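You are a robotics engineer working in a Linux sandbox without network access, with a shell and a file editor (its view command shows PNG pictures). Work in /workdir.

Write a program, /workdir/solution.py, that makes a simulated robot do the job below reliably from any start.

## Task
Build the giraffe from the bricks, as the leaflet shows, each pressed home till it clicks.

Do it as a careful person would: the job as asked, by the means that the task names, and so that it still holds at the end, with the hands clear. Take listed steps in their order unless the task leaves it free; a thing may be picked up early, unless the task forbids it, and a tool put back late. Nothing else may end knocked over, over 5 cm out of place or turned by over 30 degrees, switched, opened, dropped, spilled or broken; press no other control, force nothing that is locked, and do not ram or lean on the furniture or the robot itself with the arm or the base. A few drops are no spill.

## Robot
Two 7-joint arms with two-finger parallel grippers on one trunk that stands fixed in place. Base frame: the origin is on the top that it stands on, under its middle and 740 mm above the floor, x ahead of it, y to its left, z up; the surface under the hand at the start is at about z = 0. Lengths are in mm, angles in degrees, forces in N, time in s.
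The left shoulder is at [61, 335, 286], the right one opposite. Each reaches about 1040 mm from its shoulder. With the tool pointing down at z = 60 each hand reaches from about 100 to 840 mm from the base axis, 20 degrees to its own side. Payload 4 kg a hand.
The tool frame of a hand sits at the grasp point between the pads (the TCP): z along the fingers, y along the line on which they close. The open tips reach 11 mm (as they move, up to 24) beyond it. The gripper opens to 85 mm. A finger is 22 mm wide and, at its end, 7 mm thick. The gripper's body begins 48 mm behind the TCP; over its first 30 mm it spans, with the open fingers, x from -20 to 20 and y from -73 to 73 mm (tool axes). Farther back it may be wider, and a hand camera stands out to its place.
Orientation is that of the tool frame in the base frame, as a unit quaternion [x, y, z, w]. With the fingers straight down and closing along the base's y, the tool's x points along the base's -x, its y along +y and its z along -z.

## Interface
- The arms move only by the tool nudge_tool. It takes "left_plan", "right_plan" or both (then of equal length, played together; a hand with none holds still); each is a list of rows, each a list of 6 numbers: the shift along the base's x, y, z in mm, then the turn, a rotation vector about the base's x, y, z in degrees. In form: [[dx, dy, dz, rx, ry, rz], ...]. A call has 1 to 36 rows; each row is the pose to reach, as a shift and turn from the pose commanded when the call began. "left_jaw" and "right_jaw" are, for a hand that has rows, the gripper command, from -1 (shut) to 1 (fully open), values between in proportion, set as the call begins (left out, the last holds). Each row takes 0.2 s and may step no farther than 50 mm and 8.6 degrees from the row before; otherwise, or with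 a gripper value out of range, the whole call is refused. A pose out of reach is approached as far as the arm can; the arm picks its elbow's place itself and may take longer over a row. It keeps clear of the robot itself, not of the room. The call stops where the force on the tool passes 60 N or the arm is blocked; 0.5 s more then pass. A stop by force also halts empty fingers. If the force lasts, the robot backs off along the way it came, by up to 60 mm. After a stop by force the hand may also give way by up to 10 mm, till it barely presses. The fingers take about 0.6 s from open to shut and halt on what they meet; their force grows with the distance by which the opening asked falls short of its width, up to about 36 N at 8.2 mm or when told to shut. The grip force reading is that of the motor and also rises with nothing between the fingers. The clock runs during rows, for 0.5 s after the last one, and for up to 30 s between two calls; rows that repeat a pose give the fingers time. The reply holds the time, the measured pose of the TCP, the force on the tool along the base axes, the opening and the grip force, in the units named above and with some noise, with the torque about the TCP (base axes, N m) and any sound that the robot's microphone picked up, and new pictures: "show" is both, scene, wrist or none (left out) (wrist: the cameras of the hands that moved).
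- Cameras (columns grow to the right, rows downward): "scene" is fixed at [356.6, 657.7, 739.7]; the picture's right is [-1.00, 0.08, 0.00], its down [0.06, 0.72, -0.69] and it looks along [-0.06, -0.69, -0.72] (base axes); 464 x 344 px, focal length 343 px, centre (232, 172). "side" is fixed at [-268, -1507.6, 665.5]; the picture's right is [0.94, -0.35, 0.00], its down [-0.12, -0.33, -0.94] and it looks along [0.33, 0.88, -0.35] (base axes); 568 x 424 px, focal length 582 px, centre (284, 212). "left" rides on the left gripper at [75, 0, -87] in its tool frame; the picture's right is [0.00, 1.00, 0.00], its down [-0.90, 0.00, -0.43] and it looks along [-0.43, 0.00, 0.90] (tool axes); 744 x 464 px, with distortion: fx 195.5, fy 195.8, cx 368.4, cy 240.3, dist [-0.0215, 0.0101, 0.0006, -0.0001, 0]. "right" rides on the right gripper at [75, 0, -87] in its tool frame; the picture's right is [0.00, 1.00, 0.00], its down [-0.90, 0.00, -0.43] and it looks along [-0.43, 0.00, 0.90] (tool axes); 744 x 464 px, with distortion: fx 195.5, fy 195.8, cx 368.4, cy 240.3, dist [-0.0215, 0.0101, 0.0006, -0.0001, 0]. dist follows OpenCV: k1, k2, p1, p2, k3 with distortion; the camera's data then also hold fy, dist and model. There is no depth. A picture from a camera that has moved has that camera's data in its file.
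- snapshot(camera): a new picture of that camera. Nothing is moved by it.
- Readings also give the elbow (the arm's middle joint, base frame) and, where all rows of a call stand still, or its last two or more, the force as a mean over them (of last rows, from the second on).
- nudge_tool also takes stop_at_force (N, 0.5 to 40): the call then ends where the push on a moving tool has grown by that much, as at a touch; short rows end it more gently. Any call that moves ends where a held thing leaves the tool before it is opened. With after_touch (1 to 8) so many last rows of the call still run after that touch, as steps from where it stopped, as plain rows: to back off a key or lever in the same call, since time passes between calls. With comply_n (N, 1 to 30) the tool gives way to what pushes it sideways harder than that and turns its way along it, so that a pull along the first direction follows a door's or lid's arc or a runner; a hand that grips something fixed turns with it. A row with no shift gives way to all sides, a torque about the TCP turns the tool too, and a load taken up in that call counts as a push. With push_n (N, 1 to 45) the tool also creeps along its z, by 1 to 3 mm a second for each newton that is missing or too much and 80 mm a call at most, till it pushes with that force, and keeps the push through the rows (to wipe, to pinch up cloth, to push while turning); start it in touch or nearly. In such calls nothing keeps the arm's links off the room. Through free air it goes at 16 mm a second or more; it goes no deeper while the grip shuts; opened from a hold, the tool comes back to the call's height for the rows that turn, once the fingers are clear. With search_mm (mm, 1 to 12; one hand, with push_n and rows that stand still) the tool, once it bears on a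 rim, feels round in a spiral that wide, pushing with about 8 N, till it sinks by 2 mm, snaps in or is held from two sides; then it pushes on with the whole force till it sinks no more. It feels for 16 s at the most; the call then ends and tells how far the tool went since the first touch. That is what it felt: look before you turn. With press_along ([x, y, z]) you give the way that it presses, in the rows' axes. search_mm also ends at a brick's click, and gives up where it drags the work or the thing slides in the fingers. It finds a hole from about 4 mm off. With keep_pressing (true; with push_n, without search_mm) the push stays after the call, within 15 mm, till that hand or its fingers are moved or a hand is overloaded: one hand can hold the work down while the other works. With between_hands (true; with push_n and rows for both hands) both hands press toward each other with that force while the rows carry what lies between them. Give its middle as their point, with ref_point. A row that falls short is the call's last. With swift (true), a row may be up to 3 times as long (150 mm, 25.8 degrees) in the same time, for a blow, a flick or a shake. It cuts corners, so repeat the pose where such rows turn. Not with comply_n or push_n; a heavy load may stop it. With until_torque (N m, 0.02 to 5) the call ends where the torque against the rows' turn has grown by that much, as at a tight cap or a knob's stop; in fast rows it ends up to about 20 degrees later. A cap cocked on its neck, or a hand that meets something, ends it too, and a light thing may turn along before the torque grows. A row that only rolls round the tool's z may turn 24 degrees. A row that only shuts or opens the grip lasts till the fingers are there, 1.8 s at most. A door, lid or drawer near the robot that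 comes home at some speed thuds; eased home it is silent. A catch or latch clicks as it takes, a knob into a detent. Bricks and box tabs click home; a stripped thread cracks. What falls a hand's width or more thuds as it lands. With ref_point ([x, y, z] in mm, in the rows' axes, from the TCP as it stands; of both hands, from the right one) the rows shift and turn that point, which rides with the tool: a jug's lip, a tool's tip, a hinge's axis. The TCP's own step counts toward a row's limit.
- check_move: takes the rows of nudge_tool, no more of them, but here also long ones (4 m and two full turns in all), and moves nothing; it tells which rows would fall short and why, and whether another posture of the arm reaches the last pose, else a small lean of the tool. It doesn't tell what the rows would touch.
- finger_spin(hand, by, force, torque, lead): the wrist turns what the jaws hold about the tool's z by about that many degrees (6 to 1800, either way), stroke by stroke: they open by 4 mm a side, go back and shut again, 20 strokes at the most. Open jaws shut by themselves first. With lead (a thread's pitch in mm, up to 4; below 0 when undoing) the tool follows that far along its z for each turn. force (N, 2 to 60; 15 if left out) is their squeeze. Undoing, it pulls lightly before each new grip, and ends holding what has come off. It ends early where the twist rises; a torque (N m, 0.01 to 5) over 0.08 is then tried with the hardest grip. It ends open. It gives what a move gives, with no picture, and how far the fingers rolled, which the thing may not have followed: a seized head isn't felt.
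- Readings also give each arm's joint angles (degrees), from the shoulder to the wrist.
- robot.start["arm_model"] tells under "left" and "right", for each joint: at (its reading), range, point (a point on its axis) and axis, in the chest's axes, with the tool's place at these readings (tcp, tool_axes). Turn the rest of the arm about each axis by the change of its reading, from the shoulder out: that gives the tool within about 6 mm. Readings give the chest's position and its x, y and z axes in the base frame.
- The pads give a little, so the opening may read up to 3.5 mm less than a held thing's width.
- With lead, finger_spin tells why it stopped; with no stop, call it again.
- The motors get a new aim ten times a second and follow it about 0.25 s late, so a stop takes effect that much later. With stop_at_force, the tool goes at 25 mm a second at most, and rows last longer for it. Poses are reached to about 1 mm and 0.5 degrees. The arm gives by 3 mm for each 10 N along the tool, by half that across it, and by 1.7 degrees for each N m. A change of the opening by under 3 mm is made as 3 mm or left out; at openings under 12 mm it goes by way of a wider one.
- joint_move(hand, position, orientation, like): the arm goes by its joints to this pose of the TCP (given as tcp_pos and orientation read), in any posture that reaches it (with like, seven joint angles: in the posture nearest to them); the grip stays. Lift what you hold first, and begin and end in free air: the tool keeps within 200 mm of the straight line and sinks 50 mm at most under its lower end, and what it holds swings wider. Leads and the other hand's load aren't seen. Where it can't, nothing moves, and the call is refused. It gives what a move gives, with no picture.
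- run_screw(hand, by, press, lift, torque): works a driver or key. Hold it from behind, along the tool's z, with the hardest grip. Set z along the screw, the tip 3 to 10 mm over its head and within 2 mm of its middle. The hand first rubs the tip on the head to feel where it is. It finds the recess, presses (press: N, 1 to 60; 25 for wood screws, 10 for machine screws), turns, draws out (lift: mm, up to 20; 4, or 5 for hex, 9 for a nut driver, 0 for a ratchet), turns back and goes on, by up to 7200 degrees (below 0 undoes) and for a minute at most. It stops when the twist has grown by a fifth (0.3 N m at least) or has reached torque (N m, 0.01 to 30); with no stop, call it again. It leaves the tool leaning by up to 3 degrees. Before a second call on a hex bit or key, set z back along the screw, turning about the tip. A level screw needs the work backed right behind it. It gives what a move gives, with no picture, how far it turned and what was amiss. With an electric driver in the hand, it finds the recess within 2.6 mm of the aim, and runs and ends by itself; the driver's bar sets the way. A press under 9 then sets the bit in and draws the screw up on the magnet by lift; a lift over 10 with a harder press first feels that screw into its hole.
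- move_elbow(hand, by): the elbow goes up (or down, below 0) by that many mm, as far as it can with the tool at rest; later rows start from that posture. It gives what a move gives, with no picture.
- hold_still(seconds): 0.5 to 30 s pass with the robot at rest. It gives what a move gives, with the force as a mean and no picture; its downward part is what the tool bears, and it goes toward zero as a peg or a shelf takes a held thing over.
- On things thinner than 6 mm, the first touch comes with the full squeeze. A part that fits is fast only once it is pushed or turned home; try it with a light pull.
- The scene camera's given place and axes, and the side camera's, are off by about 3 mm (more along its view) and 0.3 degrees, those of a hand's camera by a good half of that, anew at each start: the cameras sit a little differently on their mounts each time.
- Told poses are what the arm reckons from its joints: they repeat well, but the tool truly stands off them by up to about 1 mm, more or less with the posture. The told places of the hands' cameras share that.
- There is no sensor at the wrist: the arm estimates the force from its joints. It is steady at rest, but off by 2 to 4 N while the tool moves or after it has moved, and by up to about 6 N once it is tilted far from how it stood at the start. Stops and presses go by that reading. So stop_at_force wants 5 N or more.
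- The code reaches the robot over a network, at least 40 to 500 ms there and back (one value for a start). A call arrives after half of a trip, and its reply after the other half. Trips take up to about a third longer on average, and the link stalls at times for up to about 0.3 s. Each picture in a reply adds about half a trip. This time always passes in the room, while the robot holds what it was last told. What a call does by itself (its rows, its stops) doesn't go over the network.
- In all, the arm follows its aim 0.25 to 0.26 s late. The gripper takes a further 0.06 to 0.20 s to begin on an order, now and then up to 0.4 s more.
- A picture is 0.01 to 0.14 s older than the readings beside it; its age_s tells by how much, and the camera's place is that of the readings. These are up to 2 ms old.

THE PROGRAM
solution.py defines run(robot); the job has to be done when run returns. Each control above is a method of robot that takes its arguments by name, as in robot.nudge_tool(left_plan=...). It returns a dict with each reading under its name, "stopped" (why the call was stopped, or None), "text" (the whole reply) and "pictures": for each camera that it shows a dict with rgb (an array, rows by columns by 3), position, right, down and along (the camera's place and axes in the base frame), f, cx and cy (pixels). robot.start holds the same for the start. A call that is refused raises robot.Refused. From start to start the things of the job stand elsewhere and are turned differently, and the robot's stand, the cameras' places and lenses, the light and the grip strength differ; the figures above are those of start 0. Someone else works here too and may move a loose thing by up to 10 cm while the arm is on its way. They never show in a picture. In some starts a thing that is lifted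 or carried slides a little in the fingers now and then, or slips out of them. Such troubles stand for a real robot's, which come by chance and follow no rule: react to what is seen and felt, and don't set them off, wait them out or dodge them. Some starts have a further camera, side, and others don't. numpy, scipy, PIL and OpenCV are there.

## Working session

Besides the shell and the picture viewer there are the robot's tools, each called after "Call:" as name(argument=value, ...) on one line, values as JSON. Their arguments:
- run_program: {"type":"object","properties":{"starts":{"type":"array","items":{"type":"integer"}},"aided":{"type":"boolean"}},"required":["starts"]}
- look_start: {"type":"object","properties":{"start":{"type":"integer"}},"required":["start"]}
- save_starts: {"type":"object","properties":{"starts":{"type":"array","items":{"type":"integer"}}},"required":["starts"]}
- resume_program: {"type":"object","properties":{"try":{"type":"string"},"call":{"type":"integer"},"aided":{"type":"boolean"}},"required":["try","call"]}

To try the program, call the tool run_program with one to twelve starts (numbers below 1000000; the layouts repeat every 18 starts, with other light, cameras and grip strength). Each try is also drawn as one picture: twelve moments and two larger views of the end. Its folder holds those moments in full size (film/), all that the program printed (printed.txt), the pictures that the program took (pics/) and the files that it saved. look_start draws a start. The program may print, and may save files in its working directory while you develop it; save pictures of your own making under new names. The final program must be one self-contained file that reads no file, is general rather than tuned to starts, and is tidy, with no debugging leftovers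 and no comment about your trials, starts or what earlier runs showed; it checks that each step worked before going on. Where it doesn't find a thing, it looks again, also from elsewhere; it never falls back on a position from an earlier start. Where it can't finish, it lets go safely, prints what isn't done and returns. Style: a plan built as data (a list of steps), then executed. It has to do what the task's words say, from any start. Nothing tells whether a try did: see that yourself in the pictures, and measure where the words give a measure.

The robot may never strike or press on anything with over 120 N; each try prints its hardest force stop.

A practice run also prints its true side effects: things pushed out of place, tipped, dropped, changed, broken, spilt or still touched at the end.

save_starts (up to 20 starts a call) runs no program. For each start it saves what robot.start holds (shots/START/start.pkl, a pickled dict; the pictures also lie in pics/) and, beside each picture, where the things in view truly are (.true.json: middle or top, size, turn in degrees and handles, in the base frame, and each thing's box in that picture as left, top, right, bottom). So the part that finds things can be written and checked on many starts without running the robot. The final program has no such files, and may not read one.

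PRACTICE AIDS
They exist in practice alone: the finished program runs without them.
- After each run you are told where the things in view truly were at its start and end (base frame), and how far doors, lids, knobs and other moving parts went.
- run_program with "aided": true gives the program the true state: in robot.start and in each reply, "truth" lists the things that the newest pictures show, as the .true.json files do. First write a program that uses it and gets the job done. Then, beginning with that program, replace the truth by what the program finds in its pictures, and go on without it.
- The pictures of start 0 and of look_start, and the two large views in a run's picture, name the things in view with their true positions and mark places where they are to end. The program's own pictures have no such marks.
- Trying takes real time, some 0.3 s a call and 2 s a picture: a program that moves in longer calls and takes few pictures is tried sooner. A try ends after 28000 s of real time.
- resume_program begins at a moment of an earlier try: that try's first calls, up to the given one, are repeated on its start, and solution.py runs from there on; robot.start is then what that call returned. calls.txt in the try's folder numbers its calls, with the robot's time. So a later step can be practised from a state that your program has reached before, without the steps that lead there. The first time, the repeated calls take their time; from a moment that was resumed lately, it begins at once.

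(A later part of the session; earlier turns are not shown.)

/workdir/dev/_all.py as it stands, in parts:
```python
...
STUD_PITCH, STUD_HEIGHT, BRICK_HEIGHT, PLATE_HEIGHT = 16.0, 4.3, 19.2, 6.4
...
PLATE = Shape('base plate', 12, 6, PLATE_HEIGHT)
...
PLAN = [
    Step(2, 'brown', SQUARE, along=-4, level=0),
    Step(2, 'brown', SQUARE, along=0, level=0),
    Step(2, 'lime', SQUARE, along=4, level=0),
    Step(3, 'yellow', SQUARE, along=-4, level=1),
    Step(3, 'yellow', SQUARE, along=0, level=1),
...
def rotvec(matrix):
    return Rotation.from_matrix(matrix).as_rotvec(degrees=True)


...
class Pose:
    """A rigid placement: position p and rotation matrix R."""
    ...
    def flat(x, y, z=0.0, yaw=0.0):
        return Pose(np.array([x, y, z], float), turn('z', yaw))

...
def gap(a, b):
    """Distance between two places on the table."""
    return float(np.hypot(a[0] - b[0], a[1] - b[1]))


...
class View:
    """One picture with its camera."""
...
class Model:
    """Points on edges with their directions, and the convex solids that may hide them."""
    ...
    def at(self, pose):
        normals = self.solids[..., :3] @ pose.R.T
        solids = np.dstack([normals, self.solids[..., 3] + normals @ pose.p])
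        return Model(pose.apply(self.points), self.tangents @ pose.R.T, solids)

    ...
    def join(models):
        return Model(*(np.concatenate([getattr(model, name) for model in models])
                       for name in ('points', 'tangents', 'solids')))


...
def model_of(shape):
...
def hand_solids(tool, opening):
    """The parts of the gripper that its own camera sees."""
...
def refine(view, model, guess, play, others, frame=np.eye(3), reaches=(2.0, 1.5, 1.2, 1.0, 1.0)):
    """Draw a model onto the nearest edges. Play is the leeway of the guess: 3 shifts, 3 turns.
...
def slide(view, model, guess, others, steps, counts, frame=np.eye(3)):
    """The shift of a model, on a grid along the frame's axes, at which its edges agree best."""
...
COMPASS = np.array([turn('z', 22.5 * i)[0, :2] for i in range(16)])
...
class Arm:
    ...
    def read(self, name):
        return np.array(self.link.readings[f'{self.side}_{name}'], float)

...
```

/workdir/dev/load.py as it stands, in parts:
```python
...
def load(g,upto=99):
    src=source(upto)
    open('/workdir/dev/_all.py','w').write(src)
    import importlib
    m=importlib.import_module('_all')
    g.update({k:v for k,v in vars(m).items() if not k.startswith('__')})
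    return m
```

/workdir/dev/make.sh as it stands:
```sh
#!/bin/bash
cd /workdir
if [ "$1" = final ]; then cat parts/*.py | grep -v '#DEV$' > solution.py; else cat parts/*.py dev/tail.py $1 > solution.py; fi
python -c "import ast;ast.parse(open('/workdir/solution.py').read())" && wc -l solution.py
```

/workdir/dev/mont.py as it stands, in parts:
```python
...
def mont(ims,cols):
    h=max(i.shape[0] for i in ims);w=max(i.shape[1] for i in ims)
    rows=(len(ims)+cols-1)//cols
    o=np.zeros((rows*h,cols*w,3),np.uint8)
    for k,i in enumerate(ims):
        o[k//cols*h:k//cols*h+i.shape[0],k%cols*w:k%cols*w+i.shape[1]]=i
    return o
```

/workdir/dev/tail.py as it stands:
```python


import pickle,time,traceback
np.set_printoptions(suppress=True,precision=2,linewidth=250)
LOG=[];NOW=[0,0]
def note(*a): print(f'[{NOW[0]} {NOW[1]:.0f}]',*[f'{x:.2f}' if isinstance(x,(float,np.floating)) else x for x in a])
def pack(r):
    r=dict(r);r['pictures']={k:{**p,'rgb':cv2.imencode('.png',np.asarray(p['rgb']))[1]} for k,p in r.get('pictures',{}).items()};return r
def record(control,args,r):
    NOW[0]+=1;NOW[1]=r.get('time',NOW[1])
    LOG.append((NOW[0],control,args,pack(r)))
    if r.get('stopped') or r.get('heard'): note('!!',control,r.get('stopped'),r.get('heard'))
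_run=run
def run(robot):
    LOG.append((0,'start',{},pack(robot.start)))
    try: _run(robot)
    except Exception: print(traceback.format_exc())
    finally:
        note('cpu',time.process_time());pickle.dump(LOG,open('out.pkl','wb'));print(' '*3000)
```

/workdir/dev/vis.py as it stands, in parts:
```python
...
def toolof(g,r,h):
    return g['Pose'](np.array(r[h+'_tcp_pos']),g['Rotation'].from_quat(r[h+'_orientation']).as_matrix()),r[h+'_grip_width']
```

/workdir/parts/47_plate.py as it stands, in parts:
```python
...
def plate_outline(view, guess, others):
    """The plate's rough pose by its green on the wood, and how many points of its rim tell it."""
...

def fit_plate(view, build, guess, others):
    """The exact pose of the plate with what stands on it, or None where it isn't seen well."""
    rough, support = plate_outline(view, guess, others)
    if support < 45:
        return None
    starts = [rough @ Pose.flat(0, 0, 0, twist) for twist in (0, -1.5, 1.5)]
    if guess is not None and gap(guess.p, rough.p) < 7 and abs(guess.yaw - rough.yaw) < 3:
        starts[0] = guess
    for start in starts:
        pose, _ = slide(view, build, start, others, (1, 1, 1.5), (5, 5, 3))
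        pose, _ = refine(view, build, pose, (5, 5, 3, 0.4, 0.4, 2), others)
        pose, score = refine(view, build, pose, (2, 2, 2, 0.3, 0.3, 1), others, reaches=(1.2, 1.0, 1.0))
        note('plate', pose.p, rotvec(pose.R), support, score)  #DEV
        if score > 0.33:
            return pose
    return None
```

```bash
cd /workdir; cut -c1-200 runs/008_start0/printed.txt | sed -n 1,165p | grep -v "  press"
```

```text
[0 0] plate [257.66  13.36  -4.19] [-0.36  0.24 87.55] 107.37 0.57
[0 0] see yellow 2x2 brick [253.15 255.61   0.  ] 28.38 [ 0. -0.  1.] 0.62 387.89
[0 0] see yellow sloped brick [ 265.27 -126.6     0.  ] -74.93 [-0.  0.  1.] 0.60 437.68
[0 0] see yellow 2x2 brick [401.88 261.76   0.  ] -2.56 [-0.  0.  1.] 0.44 374.86
[0 0] see yellow 2x2 brick [ 418.67 -106.97    0.  ] 23.39 [-0.  0.  1.] 0.56 420.39
[0 0] see orange 2x2 brick [ 255.72 -216.7     0.  ] 75.71 [ 0. -0.  1.] 0.62 498.13
[0 0] see orange 2x2 brick [347.46 110.2    0.  ] 17.72 [-0. -0.  1.] 0.57 348.53
[0 0] see brown 2x2 brick [367.36   4.96   0.  ] 9.46 [-0.  0.  1.] 0.46 368.07
[0 0] see brown 2x2 brick [408.57  85.93   0.  ] 11.02 [-0.  0.  1.] 0.56 352.22
[0 0] see brown sloped brick [456.95 190.37   0.  ] 170.77 [0. 0. 1.] 0.47 366.51
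[0 0] see lime sloped brick [ 363.18 -264.22    0.  ] 142.35 [0. 0. 1.] 0.67 519.66
[0 0] see lime 2x2 brick [422.22 340.56   0.  ] 69.02 [-0. -0.  1.] 0.39 412.74
[0 0] plate [258.13  13.21   0.92] [ 0.22  0.44 87.46] 96.66 0.48
[0 0] see yellow 2x4 brick [ 214.77 -393.93    0.  ] 138.04 [ 0. -0.  1.] 0.63 inf
[0 0] see yellow 2x2 brick [ 323.04 -323.63    0.  ] 10.79 [ 0. -0.  1.] 0.50 401.31
[0 0] see lime sloped brick [ 362.93 -261.88    0.  ] 142.91 [-0.  0.  1.] 0.59 396.22
[0 0] look_at [180. -20.  12.] 300 left
[4 14] plate [258.32  13.95  -0.39] [-0.15 -0.11 87.35] 107.71 0.36
[4 14] see yellow 2x4 brick [ 216.56 -396.63    0.  ] 138.38 [ 0. -0.  1.] 0.62 471.39
[4 14] see yellow 2x6 brick [130.57 111.78   0.  ] 28.92 [-0. -0.  1.] 0.48 340.38
[4 14] see orange 2x2 brick [ 97.33 -56.16   0.  ] 16.44 [-0.  0.  1.] 0.61 306.75
[4 14] see orange 2x2 brick [ 257.69 -216.18    0.  ] 76.46 [-0. -0.  1.] 0.57 369.77
[4 14] transfer leaflet step 2, brown 2x2 brick left [367.36   4.96   0.  ] tool z [ 0.  0. -1.] to None [ 0. -0. -1.]
[7 21] plate [257.73  13.73   1.14] [-0.19 -0.13 87.33] 95.90 0.84
[7 21] see yellow sloped brick [ 265.61 -126.23    0.  ] -74.62 [0. 0. 1.] 0.77 201.56
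[7 21] see yellow 2x2 brick [ 420.4 -107.2    0. ] 25.34 [ 0. -0.  1.] 0.67 228.17
[7 21] see orange 2x2 brick [348.24 111.42   0.  ] 16.88 [0. 0. 1.] 0.75 207.54
[7 21] see brown 2x2 brick [367.65   5.21   0.  ] 9.70 [-0. -0.  1.] 0.66 180.76
[13 34] plate [257.6   14.32   0.07] [-0.02 -0.03 87.34] 85.14 0.71
[13 34] load [-0.49  0.98 30.97] 0.68 free [ 0.39  0.06 -0.37] [ 0.13 -0.48  0.14] 0.68 1.00
[13 34] home [-0.67 -0.3  41.25] [-0.    0.11  0.03] tips [7.52 7.52] -0.06
[16 38] plate [257.47  14.23  -0.09] [-0.1  -0.01 87.27] 80.79 0.77
[16 38] load [-0.11  0.67 30.66] 0.65 free [ 0.26  0.09 -0.15] [ 0.26 -0.51  0.1 ] 0.65 1.00
[16 38] home [ 0.28 -0.15 11.07] [ 0.   -0.    0.21] tips [7.21 7.21] -0.04
[17 40] miss [ 0.17 -0.16 -0.  ]
[21 49] !! nudge_tool None click
[25 53] plate [257.24  13.59  -0.04] [-0.08 -0.04 87.46] 95.09 0.69
[25 53] placed [-0.07 -0.08  0.06] 0.72
[25 53] transfer leaflet step 2, brown 2x2 brick left [408.57  85.93   0.  ] tool z [ 0.  0. -1.] to None [ 0. -0. -1.]
[28 58] see yellow 2x2 brick [402.92 263.1    0.  ] -2.86 [-0. -0.  1.] 0.62 258.54
[28 58] see brown 2x2 brick [408.97  86.98   0.  ] 10.86 [ 0. -0.  1.] 0.71 179.94
[34 69] plate [257.37  13.57  -0.13] [-0.13  0.05 87.51] 84.94 0.65
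[34 69] load [ 1.59  0.75 32.46] 0.65 free [ 1.12  0.03 -1.46] [-0.07 -0.26  0.06] 0.69 1.05
[34 69] home [ 1.87 -0.49 58.75] [ 0.12 -0.23 -0.15] tips [9.01 9.01] -0.05
[37 73] plate [257.39  13.62   0.23] [-0.3  -0.08 87.44] 81.91 0.76
[37 73] load [ 2.08  0.84 32.  ] 0.60 free [ 0.87  0.14 -1.3 ] [0.14 0.   0.  ] 0.64 1.06
[37 73] home [ 0.31 -0.23 11.01] [ 0.12 -0.34 -0.08] tips [8.56 8.56] -0.05
[38 75] miss [ 0.  0. -0.]
[41 81] !! nudge_tool None click
[45 86] plate [257.49  13.32  -0.21] [-0.12  0.03 87.52] 100.00 0.65
[45 86] placed [-0.06  0.08  0.25] 0.70
[45 86] transfer leaflet step 2, lime 2x2 brick left [422.22 340.56   0.  ] tool z [ 0.  0. -1.] to None [ 0. -0. -1.]
[48 92] see yellow 2x2 brick [402.71 259.8    0.  ] -3.14 [-0.  0.  1.] 0.84 164.40
[48 92] see brown sloped brick [458.2  187.88   0.  ] 171.29 [-0.  0.  1.] 0.80 198.41
[48 92] see lime 2x2 brick [423.3  339.35   0.  ] 67.81 [0. 0. 1.] 0.70 179.35
[54 105] plate [257.68  13.52  -0.16] [-0.15  0.14 87.52] 79.33 0.64
[54 105] load [ 1.74  0.89 29.98] 0.65 free [0.07 0.05 0.04] [ 0.01 -0.35  0.06] 0.64 0.99
[54 105] home [ 1.72 -0.64 61.02] [0.11 0.12 0.19] tips [6.53 6.53] -0.06
[57 109] plate [257.51  13.44   0.53] [-0.19 -0.04 87.52] 69.62 0.75
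[57 109] load [ 1.58  0.59 30.01] 0.62 free [ 0.1  -0.01  0.11] [-0.09 -0.56  0.1 ] 0.61 0.99
[57 109] home [-0.33 -0.28 10.9 ] [-0.    0.11  0.19] tips [6.56 6.56] -0.04
[58 111] miss [-0.19 -0.27 -0.  ]
[59 112] miss [-0.19 -0.17 -0.  ]
[62 118] !! nudge_tool None click
[66 123] plate [257.02  13.1   -0.52] [-0.25  0.04 87.78] 95.57 0.65
[66 123] placed [0.04 0.11 0.6 ] 0.74
[66 123] transfer leaflet step 3, yellow 2x2 brick left [ 420.4 -107.2    0. ] tool z [ 0.  0. -1.] to None [ 0. -0. -1.]
[69 129] plate [256.3   11.87   0.44] [ 0.02  0.39 90.55] 61.68 0.34
[69 129] see yellow 2x2 brick [ 418.87 -105.87    0.  ] 24.74 [0. 0. 1.] 0.73 179.16
[69 129] see lime sloped brick [ 363.02 -263.57    0.  ] 142.26 [-0.  0.  1.] 0.90 205.75
[75 140] plate [257.07  13.38  -0.09] [-0.14 -0.07 87.78] 77.99 0.66
[75 140] load [ 0.28  1.04 30.96] 0.69 free [ 0.22  0.14 -0.37] [0.16 0.13 0.09] 0.69 1.01
[75 140] home [ 0.06 -0.77 41.48] [ 0.23 -0.11 -0.08] tips [7.51 7.51] -0.07
[78 144] plate [256.96  13.19  -0.  ] [-0.09 -0.11 87.75] 71.29 0.69
[78 144] load [ 0.24  0.59 30.53] 0.67 free [ 0.15  0.06 -0.24] [0.11 0.05 0.05] 0.67 1.00
[78 144] home [-0.47  0.17 11.78] [ 0.12 -0.23  0.07] tips [7.08 7.08] -0.04
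[79 146] miss [ 0.01 -0.47 -0.  ]
[80 147] miss [ 0.11  0.83 -0.  ]
[81 149] miss [ 0.01 -0.37 -0.  ]
[82 150] miss [ 0.01 -0.27 -0.  ]
[86 157] !! nudge_tool None click
[90 163] plate [256.47  12.93  -0.01] [ 0.06  0.06 87.95] 91.59 0.64
[90 163] placed [-0.07  0.01  0.31] 0.75
[90 163] transfer leaflet step 3, yellow 2x2 brick left [402.71 259.8    0.  ] tool z [ 0.  0. -1.] to None [ 0. -0. -1.]
[93 168] see yellow 2x2 brick [253.27 254.28   0.  ] 28.09 [-0. -0.  1.] 0.70 227.66
[93 168] see yellow 2x2 brick [402.99 260.41   0.  ] -2.89 [-0. -0.  1.] 0.66 179.47
[99 181] plate [256.75  12.89  -0.08] [-0.03  0.21 87.89] 78.87 0.63
[99 181] load [ 2.    1.24 30.91] 0.66 free [ 0.17 -0.02 -0.26] [-0.02  0.04  0.16] 0.66 1.01
[99 181] home [ 2.05 -0.63 60.68] [-0.12  0.23  0.17] tips [7.46 7.46] -0.08
[102 185] plate [256.65  12.7    0.5 ] [-0.11  0.09 87.94] 66.07 0.72
[102 185] load [ 2.28  0.87 30.89] 0.66 free [ 0.17 -0.03 -0.24] [-0.01 -0.04  0.12] 0.67 1.01
[102 185] home [-0.07 -0.05 10.91] [-0.12  0.11  0.12] tips [7.44 7.44] -0.06
[103 187] miss [-0.02 -0.09 -0.  ]
[106 194] !! nudge_tool None click
[110 198] plate [256.68  12.85  -0.5 ] [ 0.04  0.04 88.17] 89.15 0.63
[110 198] placed [-0.08  0.02 -0.11] 0.74
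[110 198] transfer leaflet step 3, lime sloped brick left [ 363.02 -263.57    0.  ] tool z [-0.  0. -1.] to None [ 0.  0. -1.]
[113 209] see yellow 2x2 brick [ 324.04 -324.75    0.  ] 10.43 [0. 0. 1.] 0.68 190.97
[113 209] see lime sloped brick [ 364.35 -262.45    0.  ] 142.53 [-0.  0.  1.] 0.79 177.69
[119 222] plate [257.32  11.04   0.4 ] [ 0.06  0.01 88.12] 89.89 0.70
[119 222] load [ 0.41  1.21 31.02] 0.72 free [ 0.47 -0.   -0.31] [ 0.08 -0.74  0.08] 0.73 1.00
[119 222] home [ 1.43  1.86 60.15] [ 0.08  0.08 -0.07] tips [7.57 7.57] 0.03
[122 226] plate [258.98  28.04   0.88] [-0.14 -0.01 86.67] 69.38 0.30
[122 226] plate [257.42  25.99  -1.66] [-0.07 -0.2  84.71] 69.38 0.11
[122 226] plate [257.83  27.13  -0.17] [ 0.06 -0.03 88.11] 69.38 0.54
[122 226] load [ 0.41  1.17 30.63] 0.74 free [0.18 0.01 0.14] [ 0.   -0.76  0.17] 0.74 1.00
[122 226] home [-16.29  -0.05  11.41] [ 0.08  0.08 -0.05] tips [7.18 7.18] 0.03
leaflet step 3, lime sloped brick: the plate or the brick has moved
[125 231] plate [257.05  11.04   0.19] [ 0.09  0.01 88.12] 60.85 0.71
[125 231] load [-0.08  1.4  31.01] 0.77 free [ 0.36 -0.06 -0.35] [-0.15 -0.4   0.03] 0.78 1.00
[130 239] plate [256.99  10.95   0.01] [ 0.12  0.04 88.13] 61.10 0.72
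[130 239] see lime sloped brick [420.03 -14.29   0.  ] 89.60 [-0.  0.  1.] 0.79 178.25
[130 239] look_at [256.99  10.95  10.  ] 340 None
[130 239] look_at [380. -20.  12.] 330 left
[132 244] plate [257.01  10.96  -0.11] [-0.26  0.11 88.18] 99.28 0.44
[132 244] transfer leaflet step 3, lime sloped brick left [420.03 -14.29   0.  ] tool z [ 0.  0. -1.] to None [ 0.  0. -1.]
[135 248] plate [257.02  10.98   0.1 ] [ 0.12  0.   88.12] 61.58 0.72
[135 248] see lime sloped brick [420.09 -14.53   0.  ] 89.79 [0. 0. 1.] 0.78 177.37
[141 259] plate [257.3   11.37  -0.03] [ 0.09  0.01 88.13] 89.81 0.69
[141 259] load [ 0.32  0.99 30.51] 0.68 free [ 0.35  0.04 -0.15] [ 0.09 -0.73  0.22] 0.69 1.01
[141 259] home [-0.8   1.45 61.04] [ 0.08  0.08 -0.07] tips [7.06 7.06] 0.02
[144 263] plate [257.83  27.42  -0.24] [ 0.06 -0.02 88.13] 69.46 0.54
[144 263] load [ 0.42  1.05 30.19] 0.72 free [ 0.19 -0.02  0.08] [-0.02 -0.71  0.29] 0.73 1.02
[144 263] home [-16.39  -0.11  11.45] [ 0.24  0.08 -0.07] tips [6.75 6.75] 0.03
leaflet step 3, lime sloped brick: the plate or the brick has moved
[147 267] plate [256.92  10.95   0.21] [ 0.13 -0.02 88.05] 62.34 0.70
[147 267] load [ 0.53  1.17 30.55] 0.77 free [ 0.36  0.03 -0.28] [-0.19 -0.53  0.1 ] 0.78 1.00
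[152 275] plate [256.94  10.82  -0.23] [ 0.08  0.01 88.14] 60.63 0.72
[152 275] see lime sloped brick [419.96 -14.61   0.  ] 90.24 [-0. -0.  1.] 0.77 177.95
[152 275] look_at [256.94  10.82  10.  ] 340 None
[152 275] look_at [380. -20.  12.] 330 left
[154 280] plate [257.18  10.6    0.28] [-0.29 -0.   88.14] 98.84 0.41
[154 280] transfer leaflet step 3, lime sloped brick left [419.96 -14.61   0.  ] tool z [-0.  0. -1.] to None [ 0.  0. -1.]
[157 284] plate [257.06  11.08   0.04] [ 0.15 -0.02 88.06] 61.46 0.72
[157 284] see lime sloped brick [420.06 -14.76   0.  ] 90.21 [-0.  0.  1.] 0.77 177.67
[163 295] plate [257.33  11.21  -0.21] [ 0.06  0.04 88.12] 90.13 0.70
[163 295] load [ 0.24  0.91 29.91] 0.70 free [ 0.32 -0.   -0.19] [ 0.03 -0.54  0.13] 0.71 1.01
[163 295] home [-1.17  1.18 60.87] [ 0.08 -0.08 -0.06] tips [6.47 6.47] 0.01
[166 299] plate [257.89  27.33  -0.1 ] [ 0.06 -0.02 88.1 ] 69.11 0.55
[166 299] load [ 0.3   1.03 29.64] 0.73 free [0.13 0.02 0.08] [ 0.   -0.52  0.21] 0.73 1.00
[166 299] home [-16.32   0.36  11.41] [ 0.08 -0.08 -0.05] tips [6.2 6.2] 0.02
leaflet step 3, lime sloped brick: the plate or the brick has moved
[169 304] plate [257.13  10.85   0.51] [ 0.12 -0.05 88.05] 61.58 0.71
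[169 304] load [ 0.41  1.35 29.95] 0.76 free [ 0.31 -0.02 -0.23] [-0.18 -0.48  0.09] 0.77 1.00
[174 311] plate [257.07  11.    -0.41] [ 0.12 -0.   88.1 ] 60.49 0.72
[174 311] see lime sloped brick [420.25 -14.74   0.  ] 90.06 [-0.  0.  1.] 0.78 177.82
[174 311] look_at [257.07  11.    10.  ] 340 None
[174 311] look_at [380. -20.  12.] 330 left
```

View /workdir/runs/008_start0/film.png

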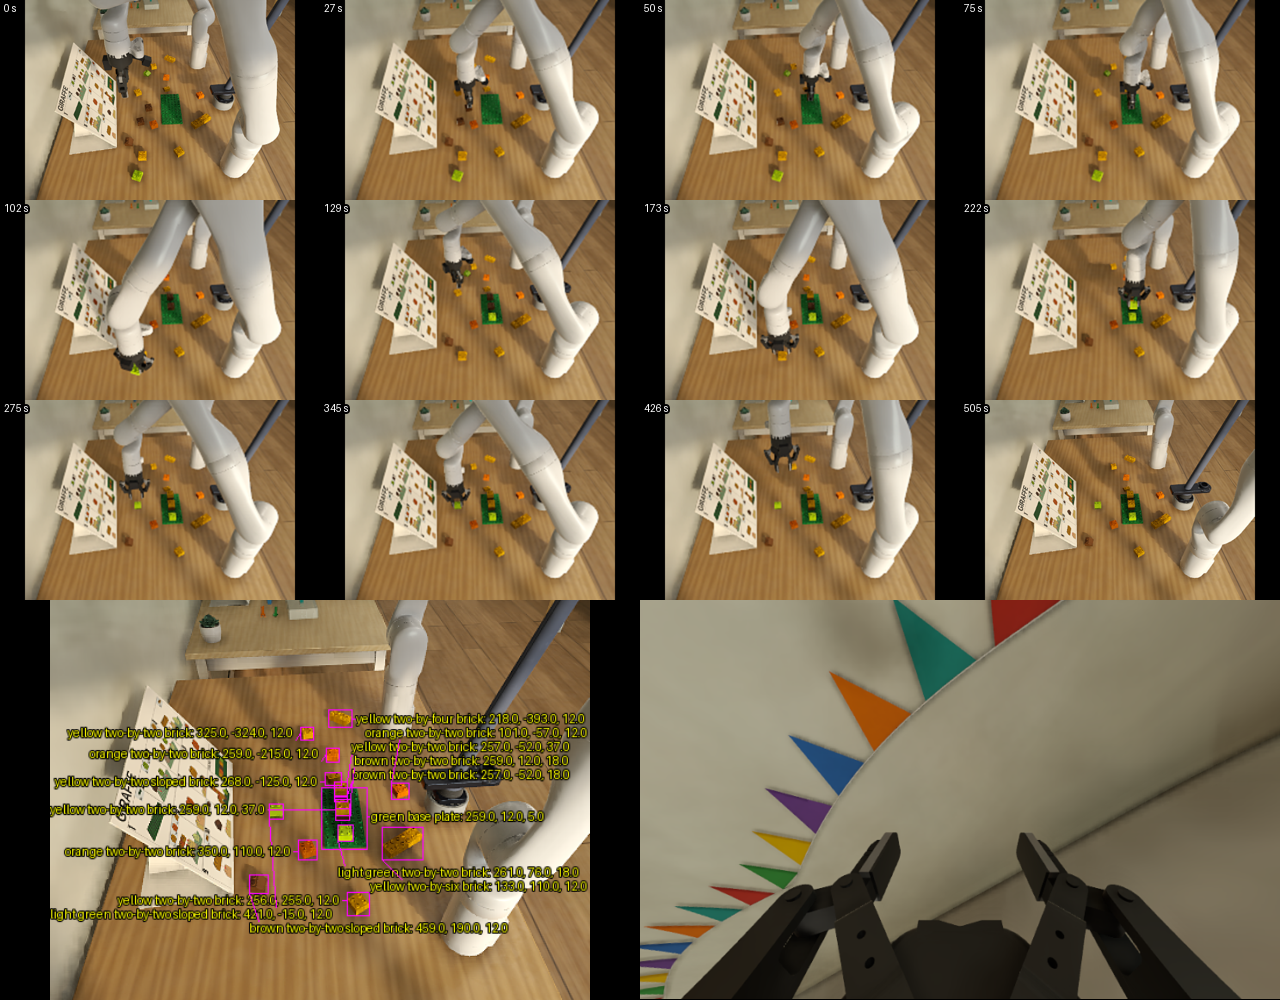

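```bash
cd /workdir; cat dev/load.py dev/vis.py dev/mont.py; ls runs/008_start0/pics | head -50 | tr '\n' ' '; grep -n "" runs/008_start0/calls.txt | sed -n 118,126p | cut -c1-200
```

```text
import glob,sys
def source(upto=99,extra=''):
    return ''.join(open(f).read() for f in sorted(glob.glob('/workdir/parts/*.py')) if int(f.split('/')[-1][:2])<=upto)+extra
def load(g,upto=99):
    src=source(upto)
    open('/workdir/dev/_all.py','w').write(src)
    import importlib
    m=importlib.import_module('_all')
    g.update({k:v for k,v in vars(m).items() if not k.startswith('__')})
    return m
import cv2,numpy as np
def overlay(g,view,items,others,box=None,k=5,pad=8):
    pts=[]
    for m,p in items:
        s=g['visible'](view,m,p,others);pts.append(view.project(p.apply(s.points)))
    allp=np.vstack(pts)
    if box is None:
        if not len(allp): return np.zeros((10,10,3),'u1')
        lo=np.maximum(allp.min(0).astype(int)-pad,0);hi=allp.max(0).astype(int)+pad;box=(*lo,*hi)
    x0,y0,x1,y1=box
    im=cv2.resize(view.rgb[y0:y1,x0:x1,::-1].astype('u1'),None,fx=k,fy=k,interpolation=cv2.INTER_CUBIC)
    for u in allp: cv2.circle(im,tuple((((u-[x0,y0]+.5)*k-.5)*16).astype(int).tolist()),14,(255,0,255),-1,cv2.LINE_AA,4)
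    return im
def toolof(g,r,h):
    return g['Pose'](np.array(r[h+'_tcp_pos']),g['Rotation'].from_quat(r[h+'_orientation']).as_matrix()),r[h+'_grip_width']
import cv2,numpy as np,sys
def mont(ims,cols):
    h=max(i.shape[0] for i in ims);w=max(i.shape[1] for i in ims)
    rows=(len(ims)+cols-1)//cols
    o=np.zeros((rows*h,cols*w,3),np.uint8)
    for k,i in enumerate(ims):
        o[k//cols*h:k//cols*h+i.shape[0],k%cols*w:k%cols*w+i.shape[1]]=i
    return o
000_left.json 000_left.png 000_right.json 000_right.png 000_scene.json 000_scene.png 000_side.json 000_side.png 006_left.json 006_left.png 010_left.json 010_left.png 018_left.json 018_left.png 022_left.json 022_left.png 033_left.json 033_left.png 037_left.json 037_left.png 045_left.json 045_left.png 048_left.json 048_left.png 058_left.json 058_left.png 062_left.json 062_left.png 070_left.json 070_left.png 074_left.json 074_left.png 085_left.json 085_left.png 089_left.json 089_left.png 096_left.json 096_left.png 100_left.json 100_left.png 114_left.json 114_left.png 117_left.json 117_left.png 124_left.json 124_left.png 128_left.json 128_left.png 137_left.json 137_left.png 118:118 222.2 s joint_move
119:119 222.5 s snapshot
120:120 224.4 s nudge_tool
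121:121 226.0 s nudge_tool
122:122 226.3 s snapshot
123:123 228.9 s nudge_tool
124:124 231.4 s joint_move
125:125 231.7 s snapshot
126:126 233.9 s nudge_tool
```

```bash
cd /workdir/dev; cat > lg.py <<'E'
import pickle,cv2,numpy as np,glob
def getlog(run):
    d=glob.glob(f'/workdir/runs/{int(run):03d}_*')[0]
    return {n:(c,a,r) for n,c,a,r in pickle.load(open(d+'/out.pkl','rb'))}
def pic(r,h=None):
    h=h or [k for k in r['pictures']][0]
    p=dict(r['pictures'][h]);p['rgb']=cv2.imdecode(p['rgb'],1);return h,p
def bgr(r,h=None): return pic(r,h)[1]['rgb'][...,::-1].copy()
E
python - <<'E'
from lg import *;from mont import mont
L=getlog(8)
cv2.imwrite('../view/a.png',mont([bgr(L[n][2]) for n in (119,122,125,69)],2))
E
```

```text
(no output)
```

View /workdir/view/a.png

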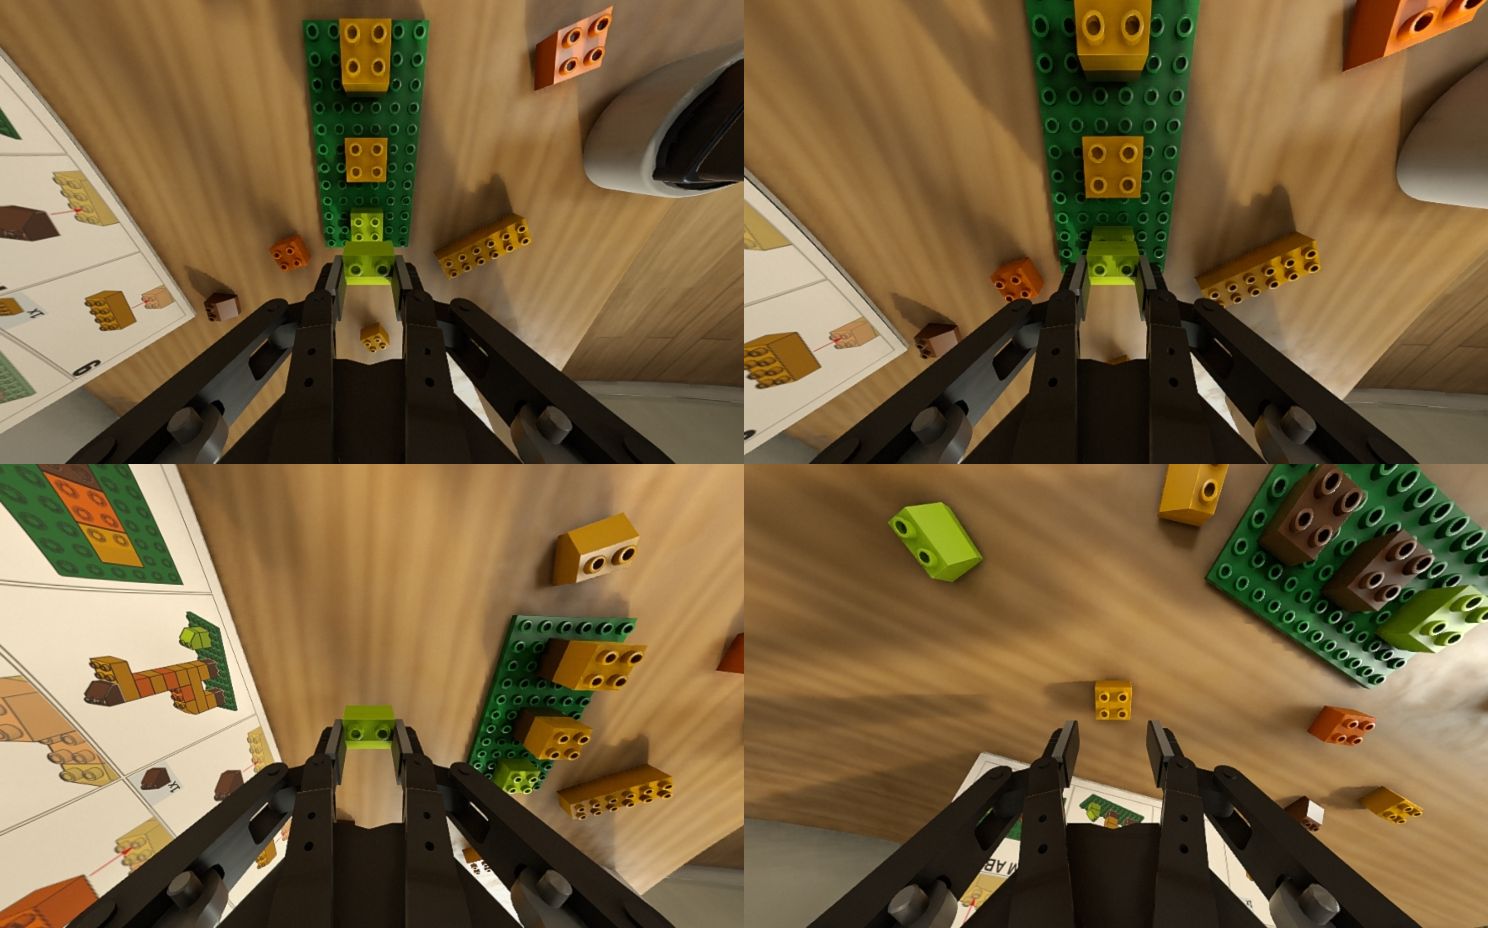

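```bash
cd /workdir; python - <<'E'
s=open('parts/47_plate.py').read()
i=s.index('def fit_plate')
s=s[:i]+'''def fit_plate(view, build, guess, others):
    """The exact pose of the plate with what stands on it, or None where it isn't seen well."""
    rough, support = plate_outline(view, guess, others)
    if support < 45:
        return None

    def fit(start, favour=0.0):
        pose, _ = slide(view, build, start, others, (1, 1, 1.5), (5, 5, 3))
        pose, _ = refine(view, build, pose, (5, 5, 3, 0.4, 0.4, 2), others)
        pose, score = refine(view, build, pose, (2, 2, 2, 0.3, 0.3, 1), others, reaches=(1.2, 1.0, 1.0))
        return score + favour, pose

    fits = [fit(guess, 0.03)] if guess is not None and gap(guess.p, rough.p) < 50 else []
    for twist in (0, -1.5, 1.5):
        if not any(score > 0.55 and gap(pose.p, rough.p) < 7 for score, pose in fits):
            fits.append(fit(rough @ Pose.flat(0, 0, 0, twist)))
    _, best = max(fits, key=lambda one: one[0])
    fits += [fit(best @ Pose.flat(*STUD_PITCH * way), -0.03) for way in COMPASS[::4]]
    score, best = max(fits, key=lambda one: one[0])
    note('plate', best.p, rotvec(best.R), support, score, np.array([s for s, _ in fits]))  #DEV
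    return best if score > 0.36 else None


'''
open('parts/47_plate.py','w').write(s)
E
cd dev; cat > t20.py <<'E'
from load import *;from lg import *;from vis import *
import time
M=load(globals());np.set_printoptions(suppress=True,precision=2,linewidth=200)
M.note=lambda *a:print(*[f'{x:.2f}' if isinstance(x,float) else x for x in a])
L=getlog(8)
for n,nb in ((16,0),(69,3),(122,5),(132,5),(220,5)):
    r=L[n][2];h,p=pic(r);v=View(p);tool,op=toolof(globals(),r,h)
    build=Model.join([model_of(PLATE)]+[model_of(s.shape).at(s.seat) for s in PLAN[:nb]])
    t=time.time();fit_plate(v,build,Pose.flat(257,12,0,88),hand_solids(tool,op));print(n,time.time()-t)
E
python t20.py
```

```text
Traceback (most recent call last):
  File "/workdir/dev/t20.py", line 7, in <module>
    r=L[n][2];h,p=pic(r);v=View(p);tool,op=toolof(globals(),r,h)
                                           ~~~~~~^^^^^^^^^^^^^^^
  File "/workdir/dev/vis.py", line 15, in toolof
    return g['Pose'](np.array(r[h+'_tcp_pos']),g['Rotation'].from_quat(r[h+'_orientation']).as_matrix()),r[h+'_grip_width']
                              ~^^^^^^^^^^^^^^
KeyError: 'left_tcp_pos'
```

```bash
cd /workdir/dev; python - <<'E'
s=open('lg.py').read()
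s=s.replace("    return {n:(c,a,r) for n,c,a,r in pickle.load(open(d+'/out.pkl','rb'))}\n","""    out={};acc={}
    for n,c,a,r in pickle.load(open(d+'/out.pkl','rb')):
        acc={**{k:v for k,v in acc.items() if k.startswith(('left_','right_'))},**r};out[n]=(c,a,acc)
    return out
""")
open('lg.py','w').write(s)
E
python t20.py
```

```text
plate [257.47  14.22  -3.44] [-0.11 -0.01 87.27] 80.84 0.72 [0.72 0.55 0.49 0.58 0.46]
16 0.9134798049926758
plate [256.69  12.56  -3.3 ] [ 0.02 -0.08 87.82] 58.60 0.82 [0.82 0.49 0.33 0.5  0.45]
69 1.1711983680725098
plate [257.29  11.12  -3.21] [ 0.15 -0.07 88.11] 69.62 0.70 [0.7  0.49 0.46 0.49 0.46 0.28 0.46 0.24]
122 2.15812611579895
plate [257.    10.94  -3.19] [-0.25  0.12 88.18] 99.53 0.47 [0.47 0.44 0.44 0.44 0.19 0.17 0.22 0.16]
132 2.416390895843506
plate [257.06  10.82  -2.82] [-0.36  0.15 88.15] 100.46 0.47 [0.47 0.44 0.44 0.44 0.19 0.17 0.23 0.15]
220 2.435126781463623
```

```bash
cd /workdir; python - <<'E'
s=open('parts/47_plate.py').read()
s=s.replace("""        if not any(score > 0.55 and gap(pose.p, rough.p) < 7 for score, pose in fits):
""","""        if not any(score > enough + 0.15 and gap(pose.p, rough.p) < 7 for score, pose in fits):
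""")
s=s.replace("""    fits = [fit(guess, 0.03)]""","""    enough = 0.45 - support / 700
    fits = [fit(guess, 0.03)]""")
s=s.replace("""    _, best = max(fits, key=lambda one: one[0])
    fits += [fit(best @ Pose.flat(*STUD_PITCH * way), -0.03) for way in COMPASS[::4]]
""","""    _, best = max(fits, key=lambda one: one[0])
    if guess is None or gap(guess.p, best.p) > 5:
        fits += [fit(best @ Pose.flat(*STUD_PITCH * way), -0.03) for way in COMPASS[::4]]
""")
s=s.replace("score > 0.36 else","score > enough else")
open('parts/47_plate.py','w').write(s)
E
dev/make.sh
```

```text
1878 solution.py
```

Call:
run_program(starts=[0,1], aided=true)

```text
start 0: the program ran to its end; ended at 800 s after 450 calls; force stops 0; side effects: none; picture: runs/009_start0/film.png
truly, at the start (base frame, mm): green base plate middle [260.0, 13.0, 5.0], turned 87.0 degrees; brown two-by-two brick middle [369.0, 5.0, 12.0], turned -170.0 degrees; brown two-by-two brick middle [410.0, 87.0, 12.0], turned 101.0 degrees; light green two-by-two brick middle [425.0, 339.0, 12.0], turned -22.0 degrees; yellow two-by-two brick middle [421.0, -106.0, 12.0], turned -155.0 degrees; yellow two-by-two brick middle [256.0, 255.0, 12.0], turned -152.0 degrees; light green two-by-two sloped brick middle [366.0, -262.0, 12.0], turned 142.0 degrees; yellow two-by-six brick middle [133.0, 110.0, 12.0], turned 30.0 degrees; yellow two-by-two sloped brick middle [268.0, -125.0, 12.0], turned -74.0 degrees; orange two-by-two brick middle [259.0, -215.0, 12.0], turned 76.0 degrees; yellow two-by-two brick middle [404.0, 261.0, 12.0], turned -3.0 degrees; orange two-by-two brick middle [101.0, -57.0, 12.0], turned 17.0 degrees; yellow two-by-two brick middle [325.0, -324.0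, 12.0], turned -80.0 degrees; orange two-by-two brick middle [350.0, 110.0, 12.0], turned -73.0 degrees; yellow two-by-four brick middle [218.0, -393.0, 12.0], turned -42.0 degrees; brown two-by-two sloped brick middle [459.0, 190.0, 12.0], turned 172.0 degrees
truly, at the end (base frame, mm): green base plate middle [261.0, 11.0, 5.0], turned 88.0 degrees; brown two-by-two brick middle [259.0, -53.0, 18.0], turned 178.0 degrees; brown two-by-two brick middle [261.0, 11.0, 18.0], turned 88.0 degrees; light green two-by-two brick middle [263.0, 75.0, 18.0], turned -92.0 degrees; yellow two-by-two brick middle [259.0, -53.0, 37.0], turned 178.0 degrees; yellow two-by-two brick middle [261.0, 11.0, 114.0], turned 178.0 degrees; light green two-by-two sloped brick middle [263.0, 74.0, 38.0], turned 88.0 degrees; yellow two-by-six brick middle [260.0, -21.0, 57.0], turned -92.0 degrees; yellow two-by-two sloped brick middle [259.0, -53.0, 76.0], turned -92.0 degrees; orange two-by-two brick middle [261.0, 11.0, 95.0], turned 88.0 degrees; yellow two-by-two brick middle [261.0, 11.0, 37.0], turned -92.0 degrees; orange two-by-two brick middle [261.0, 11.0, 133.0], turned -2.0 degrees; yellow two-by-two brick middle [261.0, 11.0, 76.0], turned -92.0 degrees; orange two-by-two brick middle [260.0, -21.0, 76.0], turned -92.0 degrees; yellow two-by-four brick middle [261.0, 26.0, 153.0], turned -92.0 degrees; brown two-by-two sloped brick middle [261.0, 10.0, 172.0], turned 88.0 degrees

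start 1: the program ran to its end; ended at 1660 s after 691 calls; force stops 0; side effects: none; picture: runs/009_start1/film.png
truly, at the start (base frame, mm): green base plate middle [222.0, 6.0, 5.0], turned 82.0 degrees; brown two-by-two brick middle [364.0, 58.0, 12.0], turned -131.0 degrees; brown two-by-two brick middle [286.0, 394.0, 12.0], turned 66.0 degrees; light green two-by-two brick middle [368.0, 279.0, 12.0], turned -18.0 degrees; yellow two-by-two brick middle [95.0, 67.0, 12.0], turned 134.0 degrees; yellow two-by-two brick middle [434.0, 328.0, 12.0], turned 132.0 degrees; light green two-by-two sloped brick middle [239.0, -323.0, 12.0], turned -57.0 degrees; yellow two-by-six brick middle [235.0, 293.0, 12.0], turned 130.0 degrees; yellow two-by-two sloped brick middle [386.0, -157.0, 12.0], turned 2.0 degrees; orange two-by-two brick middle [324.0, -220.0, 12.0], turned 20.0 degrees; yellow two-by-two brick middle [496.0, 135.0, 12.0], turned 150.0 degrees; orange two-by-two brick middle [385.0, -30.0, 12.0], turned 17.0 degrees; yellow two-by-two brick middle [94.0, -137.0, 12.0], turned 7.0 degrees; orange two-by-two brick middle [27.0, 237.0, 12.0], turned 140.0 degrees; yellow two-by-four brick middle [456.0, -59.0, 12.0], turned 64.0 degrees; brown two-by-two sloped brick middle [263.0, 208.0, 12.0], turned 109.0 degrees
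truly, at the end (base frame, mm): green base plate middle [258.0, 22.0, 5.0], turned 134.0 degrees; brown two-by-two brick middle [258.0, 22.0, 18.0], turned -46.0 degrees; brown two-by-two brick middle [302.0, -24.0, 18.0], turned -136.0 degrees; light green two-by-two brick middle [213.0, 68.0, 18.0], turned 44.0 degrees; yellow two-by-two brick middle [258.0, 22.0, 76.0], turned 135.0 degrees; yellow two-by-two brick middle [258.0, 22.0, 56.0], turned 135.0 degrees; light green two-by-two sloped brick middle [239.0, -323.0, 12.0], turned -57.0 degrees; yellow two-by-six brick middle [235.0, 293.0, 12.0], turned 130.0 degrees; yellow two-by-two sloped brick middle [386.0, -157.0, 12.0], turned 2.0 degrees; orange two-by-two brick middle [324.0, -220.0, 12.0], turned 20.0 degrees; yellow two-by-two brick middle [302.0, -24.0, 37.0], turned -136.0 degrees; orange two-by-two brick middle [385.0, -30.0, 12.0], turned 17.0 degrees; yellow two-by-two brick middle [258.0, 22.0, 37.0], turned 45.0 degrees; orange two-by-two brick middle [27.0, 237.0, 12.0], turned 140.0 degrees; yellow two-by-four brick middle [456.0, -59.0, 12.0], turned 64.0 degrees; brown two-by-two sloped brick middle [263.0, 208.0, 12.0], turned 109.0 degrees
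```

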